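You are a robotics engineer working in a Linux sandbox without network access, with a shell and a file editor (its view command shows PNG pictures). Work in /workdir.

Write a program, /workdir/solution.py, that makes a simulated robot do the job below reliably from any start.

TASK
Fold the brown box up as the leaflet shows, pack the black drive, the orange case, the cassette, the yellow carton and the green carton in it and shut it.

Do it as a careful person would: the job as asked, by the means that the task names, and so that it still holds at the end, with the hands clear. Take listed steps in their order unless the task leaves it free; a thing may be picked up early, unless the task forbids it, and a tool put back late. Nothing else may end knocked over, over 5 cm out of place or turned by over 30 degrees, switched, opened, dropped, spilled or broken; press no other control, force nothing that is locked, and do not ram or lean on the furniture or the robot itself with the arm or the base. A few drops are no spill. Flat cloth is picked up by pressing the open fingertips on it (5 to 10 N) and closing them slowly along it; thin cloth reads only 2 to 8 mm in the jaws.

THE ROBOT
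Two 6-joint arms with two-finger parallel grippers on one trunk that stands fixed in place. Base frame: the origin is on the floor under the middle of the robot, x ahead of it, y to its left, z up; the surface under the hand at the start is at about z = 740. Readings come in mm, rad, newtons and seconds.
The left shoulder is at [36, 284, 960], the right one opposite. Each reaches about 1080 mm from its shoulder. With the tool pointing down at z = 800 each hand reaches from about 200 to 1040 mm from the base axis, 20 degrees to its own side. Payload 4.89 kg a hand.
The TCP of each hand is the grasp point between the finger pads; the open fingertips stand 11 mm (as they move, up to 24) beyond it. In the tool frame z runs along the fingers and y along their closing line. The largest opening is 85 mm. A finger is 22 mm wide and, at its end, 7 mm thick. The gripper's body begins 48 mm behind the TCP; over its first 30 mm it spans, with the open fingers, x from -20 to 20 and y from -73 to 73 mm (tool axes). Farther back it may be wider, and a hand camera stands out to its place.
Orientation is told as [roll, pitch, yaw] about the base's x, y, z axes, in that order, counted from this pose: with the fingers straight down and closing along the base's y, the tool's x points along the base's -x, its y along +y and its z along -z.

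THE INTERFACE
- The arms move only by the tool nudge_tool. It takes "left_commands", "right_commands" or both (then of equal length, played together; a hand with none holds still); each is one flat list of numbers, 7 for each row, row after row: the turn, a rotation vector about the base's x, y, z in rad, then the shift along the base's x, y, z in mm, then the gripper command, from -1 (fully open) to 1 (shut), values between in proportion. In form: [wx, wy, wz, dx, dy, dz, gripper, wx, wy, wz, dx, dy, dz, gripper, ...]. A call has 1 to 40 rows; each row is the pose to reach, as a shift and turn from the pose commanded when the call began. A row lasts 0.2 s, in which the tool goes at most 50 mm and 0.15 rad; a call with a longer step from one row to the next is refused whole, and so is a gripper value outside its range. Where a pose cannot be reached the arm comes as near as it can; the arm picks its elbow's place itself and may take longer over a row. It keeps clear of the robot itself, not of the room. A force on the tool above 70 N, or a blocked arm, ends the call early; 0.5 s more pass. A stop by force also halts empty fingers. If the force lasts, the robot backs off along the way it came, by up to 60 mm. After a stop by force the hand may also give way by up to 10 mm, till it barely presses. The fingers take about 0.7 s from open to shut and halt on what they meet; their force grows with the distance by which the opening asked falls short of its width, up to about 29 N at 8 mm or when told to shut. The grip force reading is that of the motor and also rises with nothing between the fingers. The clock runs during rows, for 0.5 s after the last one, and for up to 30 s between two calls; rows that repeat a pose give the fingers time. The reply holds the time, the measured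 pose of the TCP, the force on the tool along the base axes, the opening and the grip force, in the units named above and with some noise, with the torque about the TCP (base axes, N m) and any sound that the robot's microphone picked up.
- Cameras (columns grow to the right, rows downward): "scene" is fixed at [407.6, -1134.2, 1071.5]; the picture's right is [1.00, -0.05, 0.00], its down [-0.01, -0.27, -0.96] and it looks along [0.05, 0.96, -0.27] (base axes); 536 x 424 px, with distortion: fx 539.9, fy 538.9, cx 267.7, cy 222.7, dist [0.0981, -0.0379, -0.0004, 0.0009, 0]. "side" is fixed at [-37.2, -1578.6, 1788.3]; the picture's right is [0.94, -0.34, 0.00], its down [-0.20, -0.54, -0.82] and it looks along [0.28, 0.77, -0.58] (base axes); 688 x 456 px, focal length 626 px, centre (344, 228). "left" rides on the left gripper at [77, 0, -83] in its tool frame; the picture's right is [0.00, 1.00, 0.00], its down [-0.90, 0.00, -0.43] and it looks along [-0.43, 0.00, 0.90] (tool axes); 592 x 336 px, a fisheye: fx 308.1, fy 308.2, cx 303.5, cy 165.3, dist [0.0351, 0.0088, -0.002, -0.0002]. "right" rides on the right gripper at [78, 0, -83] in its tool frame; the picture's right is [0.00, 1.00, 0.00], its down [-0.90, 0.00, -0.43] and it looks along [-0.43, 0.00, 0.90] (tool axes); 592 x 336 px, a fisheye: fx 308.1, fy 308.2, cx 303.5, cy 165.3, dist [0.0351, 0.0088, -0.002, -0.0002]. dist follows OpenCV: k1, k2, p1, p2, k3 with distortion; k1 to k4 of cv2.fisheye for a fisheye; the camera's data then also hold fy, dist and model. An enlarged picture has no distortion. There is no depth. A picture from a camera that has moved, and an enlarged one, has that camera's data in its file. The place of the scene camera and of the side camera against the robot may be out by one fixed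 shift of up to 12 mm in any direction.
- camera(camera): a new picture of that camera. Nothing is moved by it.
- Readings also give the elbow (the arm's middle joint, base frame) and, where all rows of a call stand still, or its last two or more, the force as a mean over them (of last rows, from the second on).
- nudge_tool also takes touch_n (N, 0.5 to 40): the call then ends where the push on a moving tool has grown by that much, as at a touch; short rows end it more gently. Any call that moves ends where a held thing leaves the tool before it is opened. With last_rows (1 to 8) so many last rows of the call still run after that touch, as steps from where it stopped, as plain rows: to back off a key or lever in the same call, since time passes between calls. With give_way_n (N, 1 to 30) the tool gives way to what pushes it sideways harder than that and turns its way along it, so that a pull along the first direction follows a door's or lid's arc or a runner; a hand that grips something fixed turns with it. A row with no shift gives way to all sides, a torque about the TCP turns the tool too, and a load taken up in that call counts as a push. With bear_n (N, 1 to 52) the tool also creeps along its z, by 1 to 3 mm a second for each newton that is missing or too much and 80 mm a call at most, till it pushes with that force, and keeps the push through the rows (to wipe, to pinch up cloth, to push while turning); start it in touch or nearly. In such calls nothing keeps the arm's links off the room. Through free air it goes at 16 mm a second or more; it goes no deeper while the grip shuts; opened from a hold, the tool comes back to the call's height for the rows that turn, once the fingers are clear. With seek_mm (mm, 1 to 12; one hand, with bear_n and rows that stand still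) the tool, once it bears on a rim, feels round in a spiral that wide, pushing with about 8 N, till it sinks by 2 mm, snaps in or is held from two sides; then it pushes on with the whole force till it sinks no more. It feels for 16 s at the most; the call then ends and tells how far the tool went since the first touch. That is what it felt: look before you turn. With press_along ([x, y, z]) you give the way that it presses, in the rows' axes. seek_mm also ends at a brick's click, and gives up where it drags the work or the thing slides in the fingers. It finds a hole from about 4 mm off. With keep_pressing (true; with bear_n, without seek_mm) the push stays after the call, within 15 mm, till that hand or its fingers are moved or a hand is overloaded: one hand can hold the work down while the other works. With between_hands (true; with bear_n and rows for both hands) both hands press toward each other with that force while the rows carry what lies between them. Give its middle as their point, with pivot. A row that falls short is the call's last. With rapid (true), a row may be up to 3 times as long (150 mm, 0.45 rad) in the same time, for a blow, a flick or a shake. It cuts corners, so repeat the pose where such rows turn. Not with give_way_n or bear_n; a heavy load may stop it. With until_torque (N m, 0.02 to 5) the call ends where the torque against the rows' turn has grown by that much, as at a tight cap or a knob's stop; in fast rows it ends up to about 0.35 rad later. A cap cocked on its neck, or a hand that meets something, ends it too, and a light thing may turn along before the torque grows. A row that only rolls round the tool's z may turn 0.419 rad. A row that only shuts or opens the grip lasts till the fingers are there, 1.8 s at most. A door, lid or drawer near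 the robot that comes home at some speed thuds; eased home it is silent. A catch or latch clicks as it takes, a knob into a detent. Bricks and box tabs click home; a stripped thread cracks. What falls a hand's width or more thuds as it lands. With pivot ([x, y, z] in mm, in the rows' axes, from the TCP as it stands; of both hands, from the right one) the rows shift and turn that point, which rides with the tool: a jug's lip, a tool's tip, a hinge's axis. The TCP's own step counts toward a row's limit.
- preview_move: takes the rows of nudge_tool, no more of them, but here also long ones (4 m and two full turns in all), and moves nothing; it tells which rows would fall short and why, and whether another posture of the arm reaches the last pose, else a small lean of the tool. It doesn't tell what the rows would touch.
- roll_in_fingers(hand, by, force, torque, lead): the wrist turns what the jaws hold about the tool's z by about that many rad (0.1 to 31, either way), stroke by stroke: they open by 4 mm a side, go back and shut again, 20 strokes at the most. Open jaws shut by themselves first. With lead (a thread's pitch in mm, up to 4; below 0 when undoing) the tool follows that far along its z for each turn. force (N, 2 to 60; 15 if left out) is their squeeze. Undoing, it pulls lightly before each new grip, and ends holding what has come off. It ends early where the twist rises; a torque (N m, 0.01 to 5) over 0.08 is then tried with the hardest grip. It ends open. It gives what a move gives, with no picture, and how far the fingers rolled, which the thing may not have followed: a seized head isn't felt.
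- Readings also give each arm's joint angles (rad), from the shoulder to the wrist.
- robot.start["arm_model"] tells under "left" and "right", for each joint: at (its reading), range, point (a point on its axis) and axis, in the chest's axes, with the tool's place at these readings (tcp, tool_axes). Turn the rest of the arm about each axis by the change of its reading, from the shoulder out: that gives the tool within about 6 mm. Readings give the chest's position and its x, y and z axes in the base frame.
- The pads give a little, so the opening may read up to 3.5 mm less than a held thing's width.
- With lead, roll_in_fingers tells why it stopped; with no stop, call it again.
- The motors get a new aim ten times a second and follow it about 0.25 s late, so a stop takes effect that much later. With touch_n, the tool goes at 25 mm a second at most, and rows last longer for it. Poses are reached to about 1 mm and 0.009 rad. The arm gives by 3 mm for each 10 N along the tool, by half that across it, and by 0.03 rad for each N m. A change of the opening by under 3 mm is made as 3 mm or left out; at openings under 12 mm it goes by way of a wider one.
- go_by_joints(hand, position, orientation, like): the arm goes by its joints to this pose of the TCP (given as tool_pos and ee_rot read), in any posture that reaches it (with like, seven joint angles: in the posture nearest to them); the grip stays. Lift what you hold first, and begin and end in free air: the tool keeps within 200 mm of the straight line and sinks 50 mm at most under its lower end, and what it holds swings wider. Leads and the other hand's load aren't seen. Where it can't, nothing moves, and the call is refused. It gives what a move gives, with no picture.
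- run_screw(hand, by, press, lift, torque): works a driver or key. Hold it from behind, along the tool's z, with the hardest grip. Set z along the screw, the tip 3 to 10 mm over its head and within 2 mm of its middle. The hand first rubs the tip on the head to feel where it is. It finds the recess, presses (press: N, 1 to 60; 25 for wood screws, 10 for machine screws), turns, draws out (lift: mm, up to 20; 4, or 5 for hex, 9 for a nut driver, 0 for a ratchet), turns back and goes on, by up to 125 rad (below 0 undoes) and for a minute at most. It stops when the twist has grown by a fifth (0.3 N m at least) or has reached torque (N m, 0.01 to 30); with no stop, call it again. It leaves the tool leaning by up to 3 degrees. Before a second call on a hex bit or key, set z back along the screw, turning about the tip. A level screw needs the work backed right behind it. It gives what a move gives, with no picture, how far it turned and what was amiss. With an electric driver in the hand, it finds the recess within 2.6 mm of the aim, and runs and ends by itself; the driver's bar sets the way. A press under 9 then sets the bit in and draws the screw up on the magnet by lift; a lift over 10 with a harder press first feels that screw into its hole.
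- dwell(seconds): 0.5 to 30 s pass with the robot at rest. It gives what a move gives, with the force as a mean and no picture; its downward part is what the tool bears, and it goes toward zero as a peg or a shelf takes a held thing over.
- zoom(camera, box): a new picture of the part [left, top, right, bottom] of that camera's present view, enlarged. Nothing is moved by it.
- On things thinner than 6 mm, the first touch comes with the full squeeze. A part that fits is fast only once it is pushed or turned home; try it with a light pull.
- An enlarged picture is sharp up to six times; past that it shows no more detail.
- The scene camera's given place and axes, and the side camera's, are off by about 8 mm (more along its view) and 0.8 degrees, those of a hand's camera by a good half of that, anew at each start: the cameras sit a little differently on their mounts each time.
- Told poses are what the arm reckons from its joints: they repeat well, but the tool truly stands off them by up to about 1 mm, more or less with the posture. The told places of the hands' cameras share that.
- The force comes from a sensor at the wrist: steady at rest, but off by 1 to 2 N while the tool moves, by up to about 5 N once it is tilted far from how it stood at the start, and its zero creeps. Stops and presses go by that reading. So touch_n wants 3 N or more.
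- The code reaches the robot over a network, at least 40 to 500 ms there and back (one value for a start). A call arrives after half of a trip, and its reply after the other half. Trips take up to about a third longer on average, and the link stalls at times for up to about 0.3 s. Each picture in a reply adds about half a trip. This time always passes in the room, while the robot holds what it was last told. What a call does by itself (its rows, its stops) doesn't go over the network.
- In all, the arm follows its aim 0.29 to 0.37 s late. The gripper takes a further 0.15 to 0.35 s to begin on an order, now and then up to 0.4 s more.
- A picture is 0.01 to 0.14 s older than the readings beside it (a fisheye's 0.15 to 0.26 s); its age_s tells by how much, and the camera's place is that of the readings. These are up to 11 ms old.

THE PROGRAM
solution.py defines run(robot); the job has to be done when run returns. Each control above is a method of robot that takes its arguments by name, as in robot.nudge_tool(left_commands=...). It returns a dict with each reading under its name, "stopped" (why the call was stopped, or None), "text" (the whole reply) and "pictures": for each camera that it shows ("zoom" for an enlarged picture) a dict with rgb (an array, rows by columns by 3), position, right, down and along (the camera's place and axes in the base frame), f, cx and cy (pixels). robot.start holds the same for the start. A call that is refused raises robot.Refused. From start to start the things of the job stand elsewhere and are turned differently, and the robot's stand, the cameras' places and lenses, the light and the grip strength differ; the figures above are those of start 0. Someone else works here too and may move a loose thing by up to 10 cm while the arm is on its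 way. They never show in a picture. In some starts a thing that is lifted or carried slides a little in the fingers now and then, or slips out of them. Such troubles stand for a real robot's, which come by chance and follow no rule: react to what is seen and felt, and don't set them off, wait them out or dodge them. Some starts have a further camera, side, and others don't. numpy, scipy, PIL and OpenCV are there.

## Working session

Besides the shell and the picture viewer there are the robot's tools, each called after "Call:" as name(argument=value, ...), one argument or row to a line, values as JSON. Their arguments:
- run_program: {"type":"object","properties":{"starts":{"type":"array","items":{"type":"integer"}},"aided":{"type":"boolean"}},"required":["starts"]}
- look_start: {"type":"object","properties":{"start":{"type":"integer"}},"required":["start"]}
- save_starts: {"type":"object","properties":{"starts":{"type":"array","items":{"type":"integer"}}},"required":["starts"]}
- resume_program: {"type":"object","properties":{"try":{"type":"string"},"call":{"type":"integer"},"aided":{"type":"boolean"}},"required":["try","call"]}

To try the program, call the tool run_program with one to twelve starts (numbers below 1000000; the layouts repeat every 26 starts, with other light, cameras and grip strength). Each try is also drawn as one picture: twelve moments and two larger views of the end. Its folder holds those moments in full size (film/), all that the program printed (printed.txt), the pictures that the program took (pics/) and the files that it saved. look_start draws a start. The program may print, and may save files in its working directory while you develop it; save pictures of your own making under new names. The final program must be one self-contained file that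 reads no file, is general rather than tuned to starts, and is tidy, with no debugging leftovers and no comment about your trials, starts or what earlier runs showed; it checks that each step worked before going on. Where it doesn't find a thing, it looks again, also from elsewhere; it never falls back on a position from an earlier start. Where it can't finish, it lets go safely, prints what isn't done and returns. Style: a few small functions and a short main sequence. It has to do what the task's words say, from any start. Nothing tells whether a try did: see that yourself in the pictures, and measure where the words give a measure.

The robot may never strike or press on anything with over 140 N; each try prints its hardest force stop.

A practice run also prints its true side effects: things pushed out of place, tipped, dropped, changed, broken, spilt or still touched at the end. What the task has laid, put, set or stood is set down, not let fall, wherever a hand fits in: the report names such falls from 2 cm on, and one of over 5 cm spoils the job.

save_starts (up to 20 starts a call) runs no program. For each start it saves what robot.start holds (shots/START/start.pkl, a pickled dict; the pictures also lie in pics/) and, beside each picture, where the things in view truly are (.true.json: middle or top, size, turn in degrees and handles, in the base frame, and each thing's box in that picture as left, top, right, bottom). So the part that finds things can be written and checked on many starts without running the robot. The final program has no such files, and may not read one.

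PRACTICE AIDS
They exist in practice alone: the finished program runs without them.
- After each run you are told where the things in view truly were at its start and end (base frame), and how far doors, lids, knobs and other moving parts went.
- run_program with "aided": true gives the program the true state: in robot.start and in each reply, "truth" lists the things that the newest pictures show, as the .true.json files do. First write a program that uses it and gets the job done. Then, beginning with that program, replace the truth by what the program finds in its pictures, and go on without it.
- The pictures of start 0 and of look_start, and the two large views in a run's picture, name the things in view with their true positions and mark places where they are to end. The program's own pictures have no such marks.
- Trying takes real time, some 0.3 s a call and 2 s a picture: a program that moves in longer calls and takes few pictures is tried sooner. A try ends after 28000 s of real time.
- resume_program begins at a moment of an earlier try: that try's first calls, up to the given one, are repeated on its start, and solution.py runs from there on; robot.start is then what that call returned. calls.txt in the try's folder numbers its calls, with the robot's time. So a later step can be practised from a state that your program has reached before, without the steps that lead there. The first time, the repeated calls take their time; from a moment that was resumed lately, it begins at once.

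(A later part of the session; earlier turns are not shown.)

Call:
run_program(
  starts=[141,105,107,109,111,112,114,116,118,120,122,123],
  aided=false,
)

```text
start 141: the program ran to its end; ended at 789 s after 343 calls; force stops 0; side effects: none; picture: runs/042_start141/film.png
truly, at the start (base frame, mm): brown box middle [533.0, -100.0, 741.0], turned 173.0 degrees; black drive middle [556.0, 277.0, 752.0], turned -82.0 degrees; brown box inside top [533.0, -102.0, 743.0], turned 173.0 degrees; orange case middle [576.0, 197.0, 752.0], turned -90.0 degrees; cassette middle [426.0, 187.0, 752.0], turned -83.0 degrees; yellow carton middle [418.0, 269.0, 757.0], turned -89.0 degrees; green carton middle [500.0, 212.0, 757.0], turned 7.0 degrees; green audio lead middle [661.0, 374.0, 746.0]; red audio lead middle [661.0, 418.0, 746.0]; green audio plug middle [741.0, 360.0, 751.0], turned 90.0 degrees; blue audio lead middle [661.0, 462.0, 746.0]; red audio plug middle [741.0, 404.0, 751.0], turned 90.0 degrees; audio lead tray middle [700.0, 438.0, 745.0], turned -90.0 degrees; blue audio plug middle [741.0, 448.0, 751.0], turned 90.0 degrees; yellow audio lead middle [661.0, 506.0, 746.0]; green audio plug middle [791.0, 384.0, 751.0], turned 90.0 degrees
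truly, at the end (base frame, mm): brown box middle [535.0, -83.0, 741.0], turned 173.0 degrees; black drive middle [493.0, -64.0, 751.0], turned -98.0 degrees; brown box inside top [535.0, -84.0, 743.0], turned 173.0 degrees; orange case middle [494.0, -122.0, 751.0], turned 173.0 degrees; cassette middle [578.0, -89.0, 751.0], turned -97.0 degrees; yellow carton middle [563.0, -139.0, 756.0], turned -97.0 degrees; green carton middle [576.0, -36.0, 756.0], turned -97.0 degrees; brown box back wall middle [524.0, -170.0, 767.0], turned to 87.5 degrees (shut 90.0, open 0.0); brown box lid middle [534.0, -90.0, 792.0], turned to 92.8 degrees (shut 90.0, open 0.0); brown box right back ear middle [457.0, -157.0, 767.0], turned to 89.4 degrees (shut 90.0, open 0.0); brown box left back ear middle [592.0, -174.0, 767.0], turned to 89.4 degrees (shut 90.0, open 0.0); brown box right lid wing middle [443.0, -75.0, 772.0], turned to 89.8 degrees (shut 90.0, open 0.0); brown box left lid wing middle [625.0, -98.0, 772.0], turned to 92.0 degrees (shut 90.0, open 0.0); brown box right side middle [439.0, -71.0, 767.0], turned to 89.6 degrees (shut 90.0, open 0.0); brown box left side middle [631.0, -94.0, 767.0], turned to 89.6 degrees (shut 90.0, open 0.0); brown box wall top middle [545.0, 0.0, 793.0], turned to 89.4 degrees (shut 90.0, open 0.0)
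truly, parts that move: brown box front wall turns from 90 (shut) to 0 (open) degrees: -0 at the start, -0.1 to 90.6 on the way, 89.5 at the end; brown box left side turns from 90 (shut) to 0 (open) degrees: 0 at the start, 0 to 153.9 on the way, 89.6 at the end; brown box wall top turns from 90 (shut) to 0 (open) degrees: -0 at the start, -0 to 94.8 on the way, 89.4 at the end; brown box left front ear turns from 90 (shut) to 0 (open) degrees: -0 at the start, -55.2 to 150.1 on the way, 89.6 at the end; brown box inner wall turns from 90 (shut) to 0 (open) degrees: -0 at the start, -0 to 153.3 on the way, 90.6 at the end; brown box right side turns from 90 (shut) to 0 (open) degrees: 0 at the start, 0 to 152.3 on the way, 89.6 at the end; brown box lid turns from 90 (shut) to 0 (open) degrees: 0 at the start, -0.5 to 92.8 on the way, 92.8 at the end; brown box back wall turns from 90 (shut) to 0 (open) degrees: -0 at the start, -1.3 to 90.5 on the way, 87.5 at the end

start 105: the program ran to its end; ended at 733 s after 339 calls; force stops 0; side effects: none; picture: runs/042_start105/film.png
truly, at the start (base frame, mm): brown box middle [431.0, -177.0, 741.0], turned 172.0 degrees; black drive middle [468.0, 167.0, 752.0], turned -89.0 degrees; brown box inside top [431.0, -179.0, 743.0], turned 172.0 degrees; orange case middle [477.0, 84.0, 752.0], turned -97.0 degrees; cassette middle [327.0, 95.0, 752.0], turned -90.0 degrees; yellow carton middle [331.0, 177.0, 757.0], turned -96.0 degrees; green carton middle [404.0, 109.0, 757.0], turned 0.0 degrees; box leaflet middle [714.0, -366.0, 873.0], turned -107.0 degrees; green audio plug middle [641.0, 260.0, 751.0], turned 90.0 degrees; red audio plug middle [641.0, 304.0, 751.0], turned 90.0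 degrees; green audio plug middle [691.0, 284.0, 751.0], turned 90.0 degrees; green audio lead middle [561.0, 274.0, 746.0]; red audio plug middle [691.0, 328.0, 751.0], turned 90.0 degrees; blue audio plug middle [641.0, 348.0, 751.0], turned 90.0 degrees; red audio lead middle [561.0, 318.0, 746.0]; audio lead tray middle [600.0, 338.0, 745.0], turned -90.0 degrees
truly, at the end (base frame, mm): brown box middle [493.0, -160.0, 741.0], turned 175.0 degrees; black drive middle [450.0, -143.0, 751.0], turned -95.0 degrees; brown box inside top [493.0, -162.0, 743.0], turned 175.0 degrees; orange case middle [454.0, -202.0, 751.0], turned 175.0 degrees; cassette middle [537.0, -165.0, 751.0], turned -95.0 degrees; yellow carton middle [524.0, -215.0, 756.0], turned -95.0 degrees; green carton middle [533.0, -111.0, 756.0], turned -95.0 degrees; brown box back wall middle [486.0, -247.0, 767.0], turned to 87.5 degrees (shut 90.0, open 0.0); brown box lid middle [493.0, -167.0, 792.0], turned to 92.6 degrees (shut 90.0, open 0.0); brown box right back ear middle [419.0, -238.0, 767.0], turned to 89.4 degrees (shut 90.0, open 0.0); brown box left back ear middle [555.0, -248.0, 767.0], turned to 89.4 degrees (shut 90.0, open 0.0); brown box right lid wing middle [401.0, -156.0, 773.0], turned to 89.0 degrees (shut 90.0, open 0.0); brown box left lid wing middle [584.0, -171.0, 773.0], turned to 91.4 degrees (shut 90.0, open 0.0); brown box right side middle [397.0, -152.0, 767.0], turned to 89.6 degrees (shut 90.0, open 0.0); brown box left side middle [590.0, -167.0, 767.0], turned to 89.6 degrees (shut 90.0, open 0.0); box leaflet middle [714.0, -366.0, 873.0], turned -107.0 degrees
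truly, parts that move: brown box left side turns from 90 (shut) to 0 (open) degrees: 0 at the start, 0 to 155.4 on the way, 89.6 at the end; brown box left back ear turns from 90 (shut) to 0 (open) degrees: 0 at the start, -60.2 to 152.6 on the way, 89.4 at the end; brown box left front ear turns from 90 (shut) to 0 (open) degrees: -0 at the start, -60.2 to 150.3 on the way, 89.6 at the end; brown box back wall turns from 90 (shut) to 0 (open) degrees: -0 at the start, -1.4 to 90.5 on the way, 87.5 at the end; brown box front wall turns from 90 (shut) to 0 (open) degrees: -0 at the start, -0.1 to 90.5 on the way, 89.5 at the end; brown box right side turns from 90 (shut) to 0 (open) degrees: 0 at the start, 0 to 150.1 on the way, 89.6 at the end; brown box wall top turns from 90 (shut) to 0 (open) degrees: -0 at the start, -0 to 95.1 on the way, 88.3 at the end; brown box right back ear turns from 90 (shut) to 0 (open) degrees: 0 at the start, -41.2 to 152 on the way, 89.4 at the end

start 107: the program ran to its end; ended at 734 s after 318 calls; force stops 0; side effects: none; picture: runs/042_start107/film.png
truly, at the start (base frame, mm): brown box middle [439.0, -144.0, 741.0], turned -177.0 degrees; black drive middle [448.0, 240.0, 752.0], turned -87.0 degrees; brown box inside top [439.0, -146.0, 743.0], turned -177.0 degrees; orange case middle [460.0, 158.0, 752.0], turned -95.0 degrees; cassette middle [310.0, 162.0, 752.0], turned -88.0 degrees; yellow carton middle [310.0, 245.0, 757.0], turned -94.0 degrees; green carton middle [386.0, 180.0, 757.0], turned 2.0 degrees; box leaflet middle [756.0, -349.0, 873.0], turned -105.0 degrees; brown box left side middle [561.0, -138.0, 741.0], turned to 0.0 degrees (shut 90.0, open 0.0); brown box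 left back ear middle [566.0, -249.0, 741.0], turned to 0.0 degrees (shut 90.0, open 0.0); brown box left front ear middle [555.0, -25.0, 741.0], turned to -0.0 degrees (shut 90.0, open 0.0); red audio plug middle [641.0, 354.0, 751.0], turned 90.0 degrees; green audio plug middle [641.0, 310.0, 751.0], turned 90.0 degrees; green audio lead middle [561.0, 324.0, 746.0]; blue audio plug middle [641.0, 398.0, 751.0], turned 90.0 degrees; red audio lead middle [561.0, 368.0, 746.0]
truly, at the end (base frame, mm): brown box middle [458.0, -138.0, 741.0], turned -175.0 degrees; black drive middle [413.0, -130.0, 751.0], turned -85.0 degrees; brown box inside top [458.0, -140.0, 743.0], turned -175.0 degrees; orange case middle [426.0, -189.0, 751.0], turned -174.0 degrees; cassette middle [502.0, -137.0, 751.0], turned -85.0 degrees; yellow carton middle [498.0, -188.0, 756.0], turned -84.0 degrees; green carton middle [488.0, -85.0, 756.0], turned -85.0 degrees; brown box back wall middle [466.0, -226.0, 767.0], turned to 87.5 degrees (shut 90.0, open 0.0); brown box lid middle [458.0, -146.0, 792.0], turned to 92.6 degrees (shut 90.0, open 0.0); brown box right back ear middle [398.0, -228.0, 767.0], turned to 89.4 degrees (shut 90.0, open 0.0); brown box left back ear middle [533.0, -215.0, 767.0], turned to 89.4 degrees (shut 90.0, open 0.0); brown box right lid wing middle [366.0, -151.0, 773.0], turned to 89.3 degrees (shut 90.0, open 0.0); brown box left lid wing middle [549.0, -134.0, 773.0], turned to 91.4 degrees (shut 90.0, open 0.0); brown box right side middle [361.0, -148.0, 767.0], turned to 89.6 degrees (shut 90.0, open 0.0); brown box left side middle [554.0, -129.0, 767.0], turned to 89.6 degrees (shut 90.0, open 0.0); brown box wall top middle [450.0, -55.0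, 793.0], turned to 90.0 degrees (shut 90.0, open 0.0)
truly, parts that move: brown box left side turns from 90 (shut) to 0 (open) degrees: 0 at the start, 0 to 152.1 on the way, 89.6 at the end; brown box left back ear turns from 90 (shut) to 0 (open) degrees: 0 at the start, -48.7 to 150.6 on the way, 89.4 at the end; brown box left front ear turns from 90 (shut) to 0 (open) degrees: -0 at the start, -48.7 to 149.9 on the way, 89.6 at the end; brown box left lid wing turns from 90 (shut) to 0 (open) degrees: 0 at the start, 0 to 158.2 on the way, 91.4 at the end; brown box back wall turns from 90 (shut) to 0 (open) degrees: -0 at the start, -1.4 to 90.5 on the way, 87.5 at the end; brown box front wall turns from 90 (shut) to 0 (open) degrees: -0 at the start, -0.1 to 90.5 on the way, 89.4 at the end; brown box wall top turns from 90 (shut) to 0 (open) degrees: -0 at the start, -0 to 95 on the way, 90 at the end; brown box lid turns from 90 (shut) to 0 (open) degrees: 0 at the start, -0.5 to 92.6 on the way, 92.6 at the end

start 109: the program ran to its end; ended at 730 s after 333 calls; force stops 0; side effects: none; picture: runs/042_start109/film.png
truly, at the start (base frame, mm): brown box middle [468.0, -206.0, 741.0], turned 179.0 degrees; black drive middle [315.0, 41.0, 752.0], turned 94.0 degrees; brown box inside top [468.0, -208.0, 743.0], turned 179.0 degrees; orange case middle [301.0, 122.0, 752.0], turned 86.0 degrees; cassette middle [451.0, 122.0, 752.0], turned 93.0 degrees; yellow carton middle [454.0, 39.0, 757.0], turned 87.0 degrees; green carton middle [376.0, 102.0, 757.0], turned -177.0 degrees; box leaflet middle [731.0, -435.0, 873.0], turned -105.0 degrees; brown box left back ear middle [589.0, -319.0, 741.0], turned to 0.0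 degrees (shut 90.0, open 0.0); brown box left lid wing middle [578.0, -430.0, 741.0], turned to 0.0 degrees (shut 90.0, open 0.0); brown box left side middle [591.0, -207.0, 741.0], turned to 0.0 degrees (shut 90.0, open 0.0); green audio lead middle [611.0, 225.0, 746.0]; brown box back wall middle [467.0, -318.0, 741.0], turned to -0.0 degrees (shut 90.0, open 0.0); red audio lead middle [611.0, 269.0, 746.0]; brown box lid middle [466.0, -425.0, 741.0], turned to 0.0 degrees (shut 90.0, open 0.0); green audio plug middle [691.0, 210.0, 751.0], turned 90.0 degrees
truly, at the end (base frame, mm): brown box middle [502.0, -200.0, 741.0], turned 173.0 degrees; black drive middle [460.0, -181.0, 751.0], turned 83.0 degrees; brown box inside top [502.0, -201.0, 743.0], turned 173.0 degrees; orange case middle [461.0, -240.0, 751.0], turned -7.0 degrees; cassette middle [546.0, -207.0, 751.0], turned 83.0 degrees; yellow carton middle [530.0, -256.0, 756.0], turned 83.0 degrees; green carton middle [544.0, -153.0, 756.0], turned 83.0 degrees; brown box back wall middle [492.0, -287.0, 767.0], turned to 87.5 degrees (shut 90.0, open 0.0); brown box lid middle [502.0, -207.0, 792.0], turned to 92.8 degrees (shut 90.0, open 0.0); brown box right back ear middle [425.0, -274.0, 767.0], turned to 89.4 degrees (shut 90.0, open 0.0); brown box left back ear middle [560.0, -291.0, 767.0], turned to 89.4 degrees (shut 90.0, open 0.0); brown box right lid wing middle [410.0, -192.0, 772.0], turned to 89.0 degrees (shut 90.0, open 0.0); brown box left lid wing middle [593.0, -215.0, 772.0], turned to 90.6 degrees (shut 90.0, open 0.0); brown box right side middle [406.0, -188.0, 767.0], turned to 89.6 degrees (shut 90.0, open 0.0); brown box left side middle [598.0, -211.0, 767.0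], turned to 89.6 degrees (shut 90.0, open 0.0); brown box wall top middle [513.0, -117.0, 793.0], turned to 88.1 degrees (shut 90.0, open 0.0)
truly, parts that move: brown box left back ear turns from 90 (shut) to 0 (open) degrees: 0 at the start, -54.9 to 151.9 on the way, 89.4 at the end; brown box left lid wing turns from 90 (shut) to 0 (open) degrees: 0 at the start, 0 to 157.5 on the way, 90.6 at the end; brown box left side turns from 90 (shut) to 0 (open) degrees: 0 at the start, 0 to 153.8 on the way, 89.6 at the end; brown box back wall turns from 90 (shut) to 0 (open) degrees: -0 at the start, -1.3 to 90.5 on the way, 87.5 at the end; brown box lid turns from 90 (shut) to 0 (open) degrees: 0 at the start, -0.2 to 92.8 on the way, 92.8 at the end; brown box left front ear turns from 90 (shut) to 0 (open) degrees: -0 at the start, -54.9 to 149.6 on the way, 89.6 at the end; brown box lid flap turns from 90 (shut) to 0 (open) degrees: 0 at the start, 0 to 101.5 on the way, 86.5 at the end; brown box right side turns from 90 (shut) to 0 (open) degrees: 0 at the start, 0 to 152.9 on the way, 89.6 at the end

start 111: the program ran to its end; ended at 712 s after 325 calls; force stops 0; side effects: none; picture: runs/042_start111/film.png
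truly, at the start (base frame, mm): brown box middle [568.0, -145.0, 741.0], turned 175.0 degrees; black drive middle [492.0, 161.0, 752.0], turned 169.0 degrees; brown box inside top [567.0, -147.0, 743.0], turned 175.0 degrees; orange case middle [409.0, 170.0, 752.0], turned 161.0 degrees; cassette middle [450.0, 314.0, 752.0], turned 168.0 degrees; yellow carton middle [531.0, 294.0, 757.0], turned 162.0 degrees; green carton middle [449.0, 236.0, 757.0], turned -102.0 degrees; brown box left side middle [689.0, -156.0, 741.0], turned to 0.0 degrees (shut 90.0, open 0.0); brown box left back ear middle [679.0, -267.0, 741.0], turned to 0.0 degrees (shut 90.0, open 0.0); brown box left front ear middle [699.0, -44.0, 741.0], turned to -0.0 degrees (shut 90.0, open 0.0); brown box back wall middle [558.0, -257.0, 741.0], turned to -0.0 degrees (shut 90.0, open 0.0); brown box front wall middle [577.0, -33.0, 741.0], turned to -0.0 degrees (shut 90.0, open 0.0); yellow audio lead middle [711.0, 407.0, 746.0]; brown box wall top middle [580.0, -5.0, 741.0], turned to -0.0 degrees (shut 90.0, open 0.0); blue audio lead middle [711.0, 363.0, 746.0]; brown box inner wall middle [582.0, 24.0, 741.0], turned to -0.0 degrees (shut 90.0, open 0.0)
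truly, at the end (base frame, mm): brown box middle [574.0, -142.0, 741.0], turned 176.0 degrees; black drive middle [531.0, -127.0, 751.0], turned -94.0 degrees; brown box inside top [574.0, -144.0, 743.0], turned 176.0 degrees; orange case middle [534.0, -185.0, 751.0], turned 175.0 degrees; cassette middle [616.0, -148.0, 751.0], turned -95.0 degrees; yellow carton middle [605.0, -197.0, 756.0], turned 86.0 degrees; green carton middle [612.0, -93.0, 756.0], turned -94.0 degrees; brown box back wall middle [568.0, -230.0, 767.0], turned to 87.5 degrees (shut 90.0, open 0.0); brown box lid middle [573.0, -149.0, 793.0], turned to 92.3 degrees (shut 90.0, open 0.0); brown box right back ear middle [500.0, -221.0, 767.0], turned to 89.4 degrees (shut 90.0, open 0.0); brown box left back ear middle [636.0, -230.0, 767.0], turned to 89.4 degrees (shut 90.0, open 0.0); brown box right lid wing middle [481.0, -139.0, 773.0], turned to 88.6 degrees (shut 90.0, open 0.0); brown box left lid wing middle [665.0, -153.0, 773.0], turned to 90.6 degrees (shut 90.0, open 0.0); brown box right side middle [478.0, -135.0, 767.0], turned to 89.6 degrees (shut 90.0, open 0.0); brown box left side middle [670.0, -149.0, 767.0], turned to 89.6 degrees (shut 90.0, open 0.0); brown box wall top middle [580.0, -59.0, 793.0], turned to 90.2 degrees (shut 90.0, open 0.0)
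truly, parts that move: brown box left side turns from 90 (shut) to 0 (open) degrees: 0 at the start, 0 to 153.6 on the way, 89.6 at the end; brown box left back ear turns from 90 (shut) to 0 (open) degrees: 0 at the start, -54 to 149.7 on the way, 89.4 at the end; brown box left front ear turns from 90 (shut) to 0 (open) degrees: -0 at the start, -54 to 150.6 on the way, 89.6 at the end; brown box back wall turns from 90 (shut) to 0 (open) degrees: -0 at the start, -1.5 to 90.5 on the way, 87.5 at the end; brown box front wall turns from 90 (shut) to 0 (open) degrees: -0 at the start, -0.1 to 90.5 on the way, 89.5 at the end; brown box wall top turns from 90 (shut) to 0 (open) degrees: -0 at the start, -0 to 95 on the way, 90.2 at the end; brown box inner wall turns from 90 (shut) to 0 (open) degrees: -0 at the start, -0 to 153 on the way, 89.8 at the end; brown box right side turns from 90 (shut) to 0 (open) degrees: 0 at the start, 0 to 151.1 on the way, 89.6 at the end

start 112: the program ran to its end; ended at 810 s after 339 calls; force stops 0; side effects: none; picture: runs/042_start112/film.png
truly, at the start (base frame, mm): brown box middle [605.0, -164.0, 741.0], turned -171.0 degrees; black drive middle [598.0, 232.0, 752.0], turned -88.0 degrees; brown box inside top [605.0, -165.0, 743.0], turned -171.0 degrees; orange case middle [609.0, 150.0, 752.0], turned -96.0 degrees; cassette middle [459.0, 157.0, 752.0], turned -89.0 degrees; yellow carton middle [460.0, 240.0, 757.0], turned -95.0 degrees; green carton middle [535.0, 173.0, 757.0], turned 1.0 degrees; brown box back wall middle [622.0, -275.0, 741.0], turned to -0.0 degrees (shut 90.0, open 0.0); brown box right side middle [484.0, -182.0, 741.0], turned to 0.0 degrees (shut 90.0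, open 0.0); brown box left side middle [726.0, -145.0, 741.0], turned to 0.0 degrees (shut 90.0, open 0.0); rushes tray middle [529.0, 193.0, 745.0], turned -91.0 degrees; brown box front wall middle [588.0, -53.0, 741.0], turned to -0.0 degrees (shut 90.0, open 0.0); brown box right back ear middle [501.0, -292.0, 741.0], turned to 0.0 degrees (shut 90.0, open 0.0); red audio lead middle [711.0, 368.0, 746.0]; brown box left back ear middle [742.0, -256.0, 741.0], turned to 0.0 degrees (shut 90.0, open 0.0); blue audio lead middle [711.0, 412.0, 746.0]
truly, at the end (base frame, mm): brown box middle [600.0, -151.0, 741.0], turned -174.0 degrees; black drive middle [554.0, -143.0, 751.0], turned -84.0 degrees; brown box inside top [600.0, -152.0, 743.0], turned -174.0 degrees; orange case middle [569.0, -199.0, 751.0], turned -174.0 degrees; cassette middle [644.0, -148.0, 751.0], turned -84.0 degrees; yellow carton middle [640.0, -199.0, 756.0], turned -84.0 degrees; green carton middle [629.0, -96.0, 756.0], turned -84.0 degrees; brown box back wall middle [609.0, -238.0, 767.0], turned to 87.5 degrees (shut 90.0, open 0.0); brown box lid middle [600.0, -158.0, 793.0], turned to 92.4 degrees (shut 90.0, open 0.0); brown box left back ear middle [676.0, -226.0, 767.0], turned to 89.4 degrees (shut 90.0, open 0.0); brown box right back ear middle [541.0, -241.0, 767.0], turned to 89.4 degrees (shut 90.0, open 0.0); brown box left lid wing middle [691.0, -145.0, 773.0], turned to 91.6 degrees (shut 90.0, open 0.0); brown box right lid wing middle [509.0, -164.0, 773.0], turned to 90.2 degrees (shut 90.0, open 0.0); brown box left side middle [696.0, -140.0, 767.0], turned to 89.6 degrees (shut 90.0, open 0.0); brown box right side middle [503.0, -161.0, 767.0], turned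 to 89.6 degrees (shut 90.0, open 0.0); brown box wall top middle [591.0, -68.0, 793.0], turned to 90.1 degrees (shut 90.0, open 0.0)
truly, parts that move: brown box back wall turns from 90 (shut) to 0 (open) degrees: -0 at the start, -1.4 to 90.5 on the way, 87.5 at the end; brown box right side turns from 90 (shut) to 0 (open) degrees: 0 at the start, 0 to 154.9 on the way, 89.6 at the end; brown box left side turns from 90 (shut) to 0 (open) degrees: 0 at the start, 0 to 150 on the way, 89.6 at the end; brown box front wall turns from 90 (shut) to 0 (open) degrees: -0 at the start, -0.1 to 90.5 on the way, 89.4 at the end; brown box right back ear turns from 90 (shut) to 0 (open) degrees: 0 at the start, -58.7 to 149.6 on the way, 89.4 at the end; brown box left back ear turns from 90 (shut) to 0 (open) degrees: 0 at the start, -40.5 to 150.1 on the way, 89.4 at the end; brown box wall top turns from 90 (shut) to 0 (open) degrees: -0 at the start, -0 to 95.1 on the way, 90.1 at the end; brown box right front ear turns from 90 (shut) to 0 (open) degrees: -0 at the start, -58.7 to 151.7 on the way, 89.6 at the end

start 114: the program ran to its end; ended at 768 s after 332 calls; force stops 0; side effects: none; picture: runs/042_start114/film.png
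truly, at the start (base frame, mm): brown box middle [408.0, -195.0, 741.0], turned 170.0 degrees; black drive middle [399.0, 69.0, 752.0], turned 101.0 degrees; brown box inside top [408.0, -197.0, 743.0], turned 170.0 degrees; orange case middle [375.0, 148.0, 752.0], turned 93.0 degrees; cassette middle [524.0, 166.0, 752.0], turned 100.0 degrees; yellow carton middle [536.0, 84.0, 757.0], turned 94.0 degrees; green carton middle [451.0, 137.0, 757.0], turned -170.0 degrees; box leaflet middle [731.0, -374.0, 873.0], turned -95.0 degrees; green audio lead middle [561.0, 274.0, 746.0]; red audio lead middle [561.0, 318.0, 746.0]; green audio plug middle [641.0, 260.0, 751.0], turned 90.0 degrees; red audio plug middle [641.0, 304.0, 751.0], turned 90.0 degrees; audio lead tray middle [600.0, 338.0, 745.0], turned -90.0 degrees; blue audio lead middle [561.0, 362.0, 746.0]; blue audio plug middle [641.0, 348.0, 751.0], turned 90.0 degrees; green audio plug middle [691.0, 284.0, 751.0], turned 90.0 degrees
truly, at the end (base frame, mm): brown box middle [490.0, -161.0, 741.0], turned 175.0 degrees; black drive middle [446.0, -143.0, 751.0], turned 85.0 degrees; brown box inside top [489.0, -162.0, 743.0], turned 175.0 degrees; orange case middle [449.0, -203.0, 751.0], turned -5.0 degrees; cassette middle [532.0, -167.0, 751.0], turned 84.0 degrees; yellow carton middle [519.0, -216.0, 756.0], turned 85.0 degrees; green carton middle [529.0, -113.0, 756.0], turned 85.0 degrees; brown box back wall middle [482.0, -248.0, 767.0], turned to 87.5 degrees (shut 90.0, open 0.0); brown box lid middle [489.0, -168.0, 792.0], turned to 92.9 degrees (shut 90.0, open 0.0); brown box right back ear middle [414.0, -238.0, 767.0], turned to 89.4 degrees (shut 90.0, open 0.0); brown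 box left back ear middle [550.0, -250.0, 767.0], turned to 89.4 degrees (shut 90.0, open 0.0); brown box right lid wing middle [397.0, -156.0, 772.0], turned to 89.0 degrees (shut 90.0, open 0.0); brown box left lid wing middle [580.0, -173.0, 772.0], turned to 91.7 degrees (shut 90.0, open 0.0); brown box right side middle [393.0, -152.0, 767.0], turned to 89.5 degrees (shut 90.0, open 0.0); brown box left side middle [586.0, -169.0, 767.0], turned to 89.6 degrees (shut 90.0, open 0.0); brown box wall top middle [497.0, -77.0, 793.0], turned to 88.1 degrees (shut 90.0, open 0.0)
truly, parts that move: brown box left back ear turns from 90 (shut) to 0 (open) degrees: 0 at the start, -55.9 to 150.4 on the way, 89.4 at the end; brown box left side turns from 90 (shut) to 0 (open) degrees: -0 at the start, -0 to 154.1 on the way, 89.6 at the end; brown box back wall turns from 90 (shut) to 0 (open) degrees: 0 at the start, -1.2 to 90.5 on the way, 87.5 at the end; brown box front wall turns from 90 (shut) to 0 (open) degrees: -0 at the start, -0.1 to 90.5 on the way, 89.4 at the end; brown box right side turns from 90 (shut) to 0 (open) degrees: -0 at the start, -0 to 150.1 on the way, 89.5 at the end; brown box right back ear turns from 90 (shut) to 0 (open) degrees: 0 at the start, -41.1 to 151.9 on the way, 89.4 at the end; brown box wall top turns from 90 (shut) to 0 (open) degrees: 0 at the start, 0 to 95 on the way, 88.1 at the end; brown box left front ear turns from 90 (shut) to 0 (open) degrees: -0 at the start, -56 to 149.5 on the way, 89.6 at the end

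start 116: the program ran to its end; ended at 705 s after 333 calls; force stops 0; side effects: none; picture: runs/042_start116/film.png
truly, at the start (base frame, mm): brown box middle [439.0, -263.0, 741.0], turned 176.0 degrees; black drive middle [470.0, 127.0, 752.0], turned -85.0 degrees; brown box inside top [439.0, -265.0, 743.0], turned 176.0 degrees; orange case middle [484.0, 45.0, 752.0], turned -93.0 degrees; cassette middle [334.0, 44.0, 752.0], turned -86.0 degrees; yellow carton middle [332.0, 127.0, 757.0], turned -92.0 degrees; green carton middle [410.0, 65.0, 757.0], turned 4.0 degrees; green audio lead middle [561.0, 224.0, 746.0]; green audio plug middle [641.0, 210.0, 751.0], turned 90.0 degrees; brown box left back ear middle [552.0, -384.0, 741.0], turned to 0.0 degrees (shut 90.0, open 0.0); box leaflet middle [732.0, -458.0, 873.0], turned -94.0 degrees; red audio lead middle [561.0, 268.0, 746.0]; brown box left side middle [561.0, -273.0, 741.0], turned to 0.0 degrees (shut 90.0, open 0.0); red audio plug middle [641.0, 254.0, 751.0], turned 90.0 degrees; brown box back wall middle [431.0, -375.0, 741.0], turned to -0.0 degrees (shut 90.0, open 0.0); rushes tray middle [403.0, 84.0, 745.0], turned -88.0 degrees
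truly, at the end (base frame, mm): brown box middle [512.0, -213.0, 741.0], turned 170.0 degrees; black drive middle [470.0, -192.0, 751.0], turned -100.0 degrees; brown box inside top [512.0, -214.0, 743.0], turned 170.0 degrees; orange case middle [468.0, -253.0, 751.0], turned 170.0 degrees; cassette middle [554.0, -222.0, 751.0], turned -100.0 degrees; yellow carton middle [537.0, -271.0, 756.0], turned -100.0 degrees; green carton middle [555.0, -169.0, 756.0], turned -100.0 degrees; brown box back wall middle [497.0, -299.0, 767.0], turned to 87.5 degrees (shut 90.0, open 0.0); brown box lid middle [511.0, -220.0, 792.0], turned to 92.8 degrees (shut 90.0, open 0.0); brown box right back ear middle [431.0, -283.0, 767.0], turned to 89.4 degrees (shut 90.0, open 0.0); brown box left back ear middle [565.0, -306.0, 767.0], turned to 89.4 degrees (shut 90.0, open 0.0); brown box right lid wing middle [420.0, -201.0, 772.0], turned to 87.9 degrees (shut 90.0, open 0.0); brown box left lid wing middle [602.0, -232.0, 772.0], turned to 90.3 degrees (shut 90.0, open 0.0); brown box right side middle [417.0, -196.0, 767.0], turned to 89.6 degrees (shut 90.0, open 0.0); brown box left side middle [607.0, -229.0, 767.0], turned to 89.6 degrees (shut 90.0, open 0.0); brown box wall top middle [526.0, -130.0, 793.0], turned to 87.7 degrees (shut 90.0, open 0.0)
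truly, parts that move: brown box left back ear turns from 90 (shut) to 0 (open) degrees: 0 at the start, -54.5 to 150.2 on the way, 89.4 at the end; brown box left side turns from 90 (shut) to 0 (open) degrees: 0 at the start, 0 to 153.7 on the way, 89.6 at the end; brown box back wall turns from 90 (shut) to 0 (open) degrees: -0 at the start, -1.6 to 90.5 on the way, 87.5 at the end; brown box left lid wing turns from 90 (shut) to 0 (open) degrees: 0 at the start, 0 to 157.2 on the way, 90.3 at the end; brown box lid turns from 90 (shut) to 0 (open) degrees: 0 at the start, -0.5 to 92.8 on the way, 92.8 at the end; brown box left front ear turns from 90 (shut) to 0 (open) degrees: -0 at the start, -54.6 to 150.9 on the way, 89.6 at the end; brown box right side turns from 90 (shut) to 0 (open) degrees: 0 at the start, 0 to 151.4 on the way, 89.6 at the end; brown box front wall turns from 90 (shut) to 0 (open) degrees: -0 at the start, -0.1 to 90.5 on the way, 89.5 at the end

start 118: the program ran to its end; ended at 699 s after 329 calls; force stops 0; side effects: none; picture: runs/042_start118/film.png
truly, at the start (base frame, mm): brown box middle [461.0, -249.0, 741.0], turned 174.0 degrees; black drive middle [355.0, 228.0, 752.0], turned -14.0 degrees; brown box inside top [461.0, -251.0, 743.0], turned 174.0 degrees; orange case middle [437.0, 215.0, 752.0], turned -23.0 degrees; cassette middle [388.0, 73.0, 752.0], turned -15.0 degrees; yellow carton middle [309.0, 98.0, 757.0], turned -22.0 degrees; green carton middle [394.0, 151.0, 757.0], turned 74.0 degrees; green audio lead middle [611.0, 224.0, 746.0]; green audio plug middle [691.0, 210.0, 751.0], turned 90.0 degrees; red audio plug middle [691.0, 254.0, 751.0], turned 90.0 degrees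; red audio lead middle [611.0, 268.0, 746.0]; audio lead tray middle [650.0, 288.0, 745.0], turned -90.0 degrees; blue audio plug middle [691.0, 298.0, 751.0], turned 90.0 degrees; blue audio lead middle [611.0, 312.0, 746.0]; green audio plug middle [741.0, 234.0, 751.0], turned 90.0 degrees; red audio plug middle [741.0, 278.0, 751.0], turned 90.0 degrees
truly, at the end (base frame, mm): brown box middle [512.0, -222.0, 741.0], turned 170.0 degrees; black drive middle [471.0, -202.0, 751.0], turned 80.0 degrees; brown box inside top [511.0, -224.0, 743.0], turned 170.0 degrees; orange case middle [468.0, -260.0, 751.0], turned -10.0 degrees; cassette middle [555.0, -232.0, 751.0], turned 80.0 degrees; yellow carton middle [537.0, -278.0, 756.0], turned -100.0 degrees; green carton middle [556.0, -177.0, 756.0], turned 80.0 degrees; brown box back wall middle [497.0, -308.0, 767.0], turned to 87.5 degrees (shut 90.0, open 0.0); brown box lid middle [510.0, -229.0, 792.0], turned to 92.6 degrees (shut 90.0, open 0.0); brown box right back ear middle [430.0, -292.0, 767.0], turned to 89.4 degrees (shut 90.0, open 0.0); brown box left back ear middle [564.0, -316.0, 767.0], turned to 89.4 degrees (shut 90.0, open 0.0); brown box right lid wing middle [420.0, -210.0, 772.0], turned to 90.0 degrees (shut 90.0, open 0.0); brown box left lid wing middle [601.0, -241.0, 772.0], turned to 91.2 degrees (shut 90.0, open 0.0); brown box right side middle [416.0, -205.0, 767.0], turned to 89.6 degrees (shut 90.0, open 0.0); brown box left side middle [607.0, -239.0, 767.0], turned to 89.6 degrees (shut 90.0, open 0.0); brown box wall top middle [526.0, -140.0, 793.0], turned to 88.1 degrees (shut 90.0, open 0.0)
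truly, parts that move: brown box left side turns from 90 (shut) to 0 (open) degrees: 0 at the start, 0 to 152.3 on the way, 89.6 at the end; brown box left front ear turns from 90 (shut) to 0 (open) degrees: -0 at the start, -49.3 to 150.6 on the way, 89.6 at the end; brown box left back ear turns from 90 (shut) to 0 (open) degrees: 0 at the start, -49.2 to 151.2 on the way, 89.4 at the end; brown box back wall turns from 90 (shut) to 0 (open) degrees: -0 at the start, -1.2 to 90.5 on the way, 87.5 at the end; brown box front wall turns from 90 (shut) to 0 (open) degrees: -0 at the start, -0.1 to 90.5 on the way, 89.5 at the end; brown box right side turns from 90 (shut) to 0 (open) degrees: 0 at the start, 0 to 152.1 on the way, 89.6 at the end; brown box right back ear turns from 90 (shut) to 0 (open) degrees: 0 at the start, -49 to 149.8 on the way, 89.4 at the end; brown box wall top turns from 90 (shut) to 0 (open) degrees: -0 at the start, -0 to 95 on the way, 88.1 at the end

start 120: the program ran to its end; ended at 795 s after 316 calls; force stops 0; side effects: none; picture: runs/042_start120/film.png
truly, at the start (base frame, mm): brown box middle [411.0, -184.0, 741.0], turned -168.0 degrees; black drive middle [296.0, 279.0, 752.0], turned -9.0 degrees; brown box inside top [411.0, -185.0, 743.0], turned -168.0 degrees; orange case middle [379.0, 274.0, 752.0], turned -17.0 degrees; cassette middle [344.0, 128.0, 752.0], turned -10.0 degrees; yellow carton middle [263.0, 145.0, 757.0], turned -16.0 degrees; green carton middle [342.0, 206.0, 757.0], turned 80.0 degrees; red audio lead middle [561.0, 318.0, 746.0]; green audio lead middle [561.0, 274.0, 746.0]; red audio plug middle [641.0, 304.0, 751.0], turned 90.0 degrees; blue audio lead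 middle [561.0, 362.0, 746.0]; green audio plug middle [641.0, 260.0, 751.0], turned 90.0 degrees; blue audio plug middle [641.0, 348.0, 751.0], turned 90.0 degrees; audio lead tray middle [600.0, 338.0, 745.0], turned -90.0 degrees; brown box left side middle [531.0, -159.0, 741.0], turned to 0.0 degrees (shut 90.0, open 0.0); yellow audio plug middle [641.0, 392.0, 751.0], turned 90.0 degrees
truly, at the end (base frame, mm): brown box middle [461.0, -141.0, 741.0], turned -177.0 degrees; black drive middle [415.0, -131.0, 751.0], turned 92.0 degrees; brown box inside top [461.0, -143.0, 743.0], turned -177.0 degrees; orange case middle [426.0, -188.0, 751.0], turned 2.0 degrees; cassette middle [504.0, -141.0, 751.0], turned 92.0 degrees; yellow carton middle [498.0, -192.0, 756.0], turned -87.0 degrees; green carton middle [494.0, -90.0, 756.0], turned 92.0 degrees; brown box back wall middle [466.0, -229.0, 767.0], turned to 87.5 degrees (shut 90.0, open 0.0); brown box lid middle [462.0, -149.0, 792.0], turned to 92.8 degrees (shut 90.0, open 0.0); brown box right back ear middle [398.0, -228.0, 767.0], turned to 89.5 degrees (shut 90.0, open 0.0); brown box left back ear middle [534.0, -221.0, 767.0], turned to 89.4 degrees (shut 90.0, open 0.0); brown box right lid wing middle [369.0, -150.0, 772.0], turned to 89.6 degrees (shut 90.0, open 0.0); brown box left lid wing middle [553.0, -141.0, 772.0], turned to 89.9 degrees (shut 90.0, open 0.0); brown box right side middle [365.0, -146.0, 767.0], turned to 89.8 degrees (shut 90.0, open 0.0); brown box left side middle [558.0, -137.0, 767.0], turned to 89.6 degrees (shut 90.0, open 0.0); brown box wall top middle [457.0, -58.0, 793.0], turned to 89.7 degrees (shut 90.0, open 0.0)
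truly, parts that move: brown box left side turns from 90 (shut) to 0 (open) degrees: 0 at the start, 0 to 154.5 on the way, 89.6 at the end; brown box left back ear turns from 90 (shut) to 0 (open) degrees: 0 at the start, -57.2 to 151.7 on the way, 89.4 at the end; brown box left front ear turns from 90 (shut) to 0 (open) degrees: -0 at the start, -57.3 to 149.9 on the way, 89.6 at the end; brown box back wall turns from 90 (shut) to 0 (open) degrees: -0 at the start, -1 to 90.5 on the way, 87.5 at the end; brown box left lid wing turns from 90 (shut) to 0 (open) degrees: 0 at the start, 0 to 155.5 on the way, 89.9 at the end; brown box right side turns from 90 (shut) to 0 (open) degrees: 0 at the start, 0 to 153.6 on the way, 89.8 at the end; brown box front wall turns from 90 (shut) to 0 (open) degrees: -0 at the start, -0.1 to 90.5 on the way, 89.5 at the end; brown box right back ear turns from 90 (shut) to 0 (open) degrees: 0 at the start, -54.2 to 152 on the way, 89.5 at the end

start 122: the program ran to its end; ended at 785 s after 337 calls; force stops 0; side effects: none; picture: runs/042_start122/film.png
truly, at the start (base frame, mm): brown box middle [513.0, -125.0, 741.0], turned 158.0 degrees; black drive middle [498.0, 240.0, 752.0], turned -87.0 degrees; brown box inside top [512.0, -127.0, 743.0], turned 158.0 degrees; orange case middle [510.0, 158.0, 752.0], turned -95.0 degrees; cassette middle [360.0, 162.0, 752.0], turned -88.0 degrees; yellow carton middle [360.0, 245.0, 757.0], turned -94.0 degrees; green carton middle [436.0, 180.0, 757.0], turned 2.0 degrees; brown box front wall middle [555.0, -21.0, 741.0], turned to -0.0 degrees (shut 90.0, open 0.0); red audio lead middle [611.0, 368.0, 746.0]; brown box left side middle [626.0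, -171.0, 741.0], turned to 0.0 degrees (shut 90.0, open 0.0); blue audio lead middle [611.0, 412.0, 746.0]; green audio lead middle [611.0, 324.0, 746.0]; brown box wall top middle [566.0, 5.0, 741.0], turned to -0.0 degrees (shut 90.0, open 0.0); brown box left front ear middle [669.0, -67.0, 741.0], turned to -0.0 degrees (shut 90.0, open 0.0); yellow audio lead middle [611.0, 456.0, 746.0]; brown box inner wall middle [577.0, 32.0, 741.0], turned to -0.0 degrees (shut 90.0, open 0.0)
truly, at the end (base frame, mm): brown box middle [520.0, -131.0, 741.0], turned 165.0 degrees; black drive middle [481.0, -106.0, 751.0], turned -105.0 degrees; brown box inside top [519.0, -132.0, 743.0], turned 165.0 degrees; orange case middle [473.0, -165.0, 751.0], turned 165.0 degrees; cassette middle [561.0, -145.0, 751.0], turned -105.0 degrees; yellow carton middle [540.0, -191.0, 756.0], turned -105.0 degrees; green carton middle [567.0, -91.0, 756.0], turned -105.0 degrees; brown box back wall middle [497.0, -216.0, 767.0], turned to 87.5 degrees (shut 90.0, open 0.0); brown box lid middle [518.0, -138.0, 792.0], turned to 92.6 degrees (shut 90.0, open 0.0); brown box right back ear middle [433.0, -194.0, 767.0], turned to 89.4 degrees (shut 90.0, open 0.0); brown box left back ear middle [564.0, -229.0, 767.0], turned to 89.4 degrees (shut 90.0, open 0.0); brown box right lid wing middle [430.0, -111.0, 772.0], turned to 89.1 degrees (shut 90.0, open 0.0); brown box left lid wing middle [607.0, -158.0, 772.0], turned to 91.1 degrees (shut 90.0, open 0.0); brown box right side middle [427.0, -106.0, 767.0], turned to 89.6 degrees (shut 90.0, open 0.0); brown box left side middle [613.0, -156.0, 767.0], turned to 89.6 degrees (shut 90.0, open 0.0); brown box wall top middle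 [542.0, -50.0, 793.0], turned to 90.4 degrees (shut 90.0, open 0.0)
truly, parts that move: brown box front wall turns from 90 (shut) to 0 (open) degrees: -0 at the start, -0.1 to 90.5 on the way, 89.5 at the end; brown box left side turns from 90 (shut) to 0 (open) degrees: 0 at the start, 0 to 154.4 on the way, 89.6 at the end; brown box wall top turns from 90 (shut) to 0 (open) degrees: -0 at the start, -0 to 95.1 on the way, 90.4 at the end; brown box left front ear turns from 90 (shut) to 0 (open) degrees: -0 at the start, -56.9 to 150.3 on the way, 89.6 at the end; brown box inner wall turns from 90 (shut) to 0 (open) degrees: -0 at the start, -0 to 154.7 on the way, 89.9 at the end; brown box back wall turns from 90 (shut) to 0 (open) degrees: -0 at the start, -1.8 to 90.5 on the way, 87.5 at the end; brown box right side turns from 90 (shut) to 0 (open) degrees: 0 at the start, 0 to 152 on the way, 89.6 at the end; brown box right front ear turns from 90 (shut) to 0 (open) degrees: -0 at the start, -48.6 to 151.8 on the way, 89.6 at the end

start 123: the program ran to its end; ended at 765 s after 343 calls; force stops 0; side effects: none; picture: runs/042_start123/film.png
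truly, at the start (base frame, mm): brown box middle [391.0, -257.0, 741.0], turned 172.0 degrees; black drive middle [453.0, 126.0, 752.0], turned -89.0 degrees; brown box inside top [391.0, -259.0, 743.0], turned 172.0 degrees; orange case middle [462.0, 44.0, 752.0], turned -97.0 degrees; cassette middle [313.0, 53.0, 752.0], turned -90.0 degrees; yellow carton middle [315.0, 136.0, 757.0], turned -96.0 degrees; green carton middle [389.0, 68.0, 757.0], turned 0.0 degrees; box leaflet middle [664.0, -413.0, 873.0], turned -100.0 degrees; brown box left side middle [512.0, -273.0, 741.0], turned to 0.0 degrees (shut 90.0, open 0.0); brown box left back ear middle [497.0, -384.0, 741.0], turned to 0.0 degrees (shut 90.0, open 0.0); brown box left front ear middle [527.0, -161.0, 741.0], turned to -0.0 degrees (shut 90.0, open 0.0); green audio lead middle [561.0, 224.0, 746.0]; red audio lead middle [561.0, 268.0, 746.0]; green audio plug middle [641.0, 210.0, 751.0], turned 90.0 degrees; brown box left lid wing middle [472.0, -492.0, 741.0], turned to 0.0 degrees (shut 90.0, open 0.0); red audio plug middle [641.0, 254.0, 751.0], turned 90.0 degrees
truly, at the end (base frame, mm): brown box middle [495.0, -141.0, 741.0], turned 173.0 degrees; black drive middle [453.0, -121.0, 751.0], turned -97.0 degrees; brown box inside top [495.0, -142.0, 743.0], turned 173.0 degrees; orange case middle [453.0, -181.0, 751.0], turned 172.0 degrees; cassette middle [538.0, -149.0, 751.0], turned -98.0 degrees; yellow carton middle [522.0, -199.0, 756.0], turned -98.0 degrees; green carton middle [537.0, -95.0, 756.0], turned -98.0 degrees; brown box back wall middle [484.0, -228.0, 767.0], turned to 87.5 degrees (shut 90.0, open 0.0); brown box lid middle [494.0, -148.0, 793.0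], turned to 92.4 degrees (shut 90.0, open 0.0); brown box right back ear middle [417.0, -214.0, 767.0], turned to 89.4 degrees (shut 90.0, open 0.0); brown box left back ear middle [552.0, -232.0, 767.0], turned to 89.4 degrees (shut 90.0, open 0.0); brown box right lid wing middle [403.0, -132.0, 773.0], turned to 88.1 degrees (shut 90.0, open 0.0); brown box left lid wing middle [585.0, -156.0, 773.0], turned to 91.4 degrees (shut 90.0, open 0.0); brown box right side middle [399.0, -128.0, 767.0], turned to 89.5 degrees (shut 90.0, open 0.0); brown box left side middle [591.0, -153.0, 767.0], turned to 89.6 degrees (shut 90.0, open 0.0); box leaflet middle [664.0, -413.0, 873.0], turned -100.0 degrees
truly, parts that move: brown box left side turns from 90 (shut) to 0 (open) degrees: 0 at the start, 0 to 154.3 on the way, 89.6 at the end; brown box left back ear turns from 90 (shut) to 0 (open) degrees: 0 at the start, -56.6 to 150.3 on the way, 89.4 at the end; brown box left front ear turns from 90 (shut) to 0 (open) degrees: -0 at the start, -56.7 to 151.2 on the way, 89.6 at the end; brown box left lid wing turns from 90 (shut) to 0 (open) degrees: 0 at the start, 0 to 158.3 on the way, 91.4 at the end; brown box back wall turns from 90 (shut) to 0 (open) degrees: -0 at the start, -0.9 to 90.5 on the way, 87.5 at the end; brown box front wall turns from 90 (shut) to 0 (open) degrees: -0 at the start, -0.1 to 90.5 on the way, 89.5 at the end; brown box wall top turns from 90 (shut) to 0 (open) degrees: -0 at the start, -0 to 94.9 on the way, 87.6 at the end; brown box right side turns from 90 (shut) to 0 (open) degrees: 0 at the start, 0 to 148.7 on the way, 89.5 at the end
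```

```bash
cd /workdir && cp solution.py old/solution_042.py && python3 - <<'E'
import glob
from PIL import Image, ImageDraw
runs=sorted(glob.glob('runs/042_start*'))
W=Image.new('RGB',(6*300,4*200))
for i,r in enumerate(runs):
    L=sorted(glob.glob(r+'/pics/*_left.png'))[-2]; R=sorted(glob.glob(r+'/pics/*_right.png'))[-1]
    for j,(p,box) in enumerate(((L,(20,0,380,240)),(R,(116,0,476,240)))):
        im=Image.open(p).convert('RGB').crop(box).resize((300,200)); ImageDraw.Draw(im).text((3,3),r[-3:],fill='red')
        W.paste(im,(600*(i%3)+300*j,200*(i//3)))
W.save('pics/end042.png')
E
cat runs/042_start*/printed.txt
```

```text
(no output)
```

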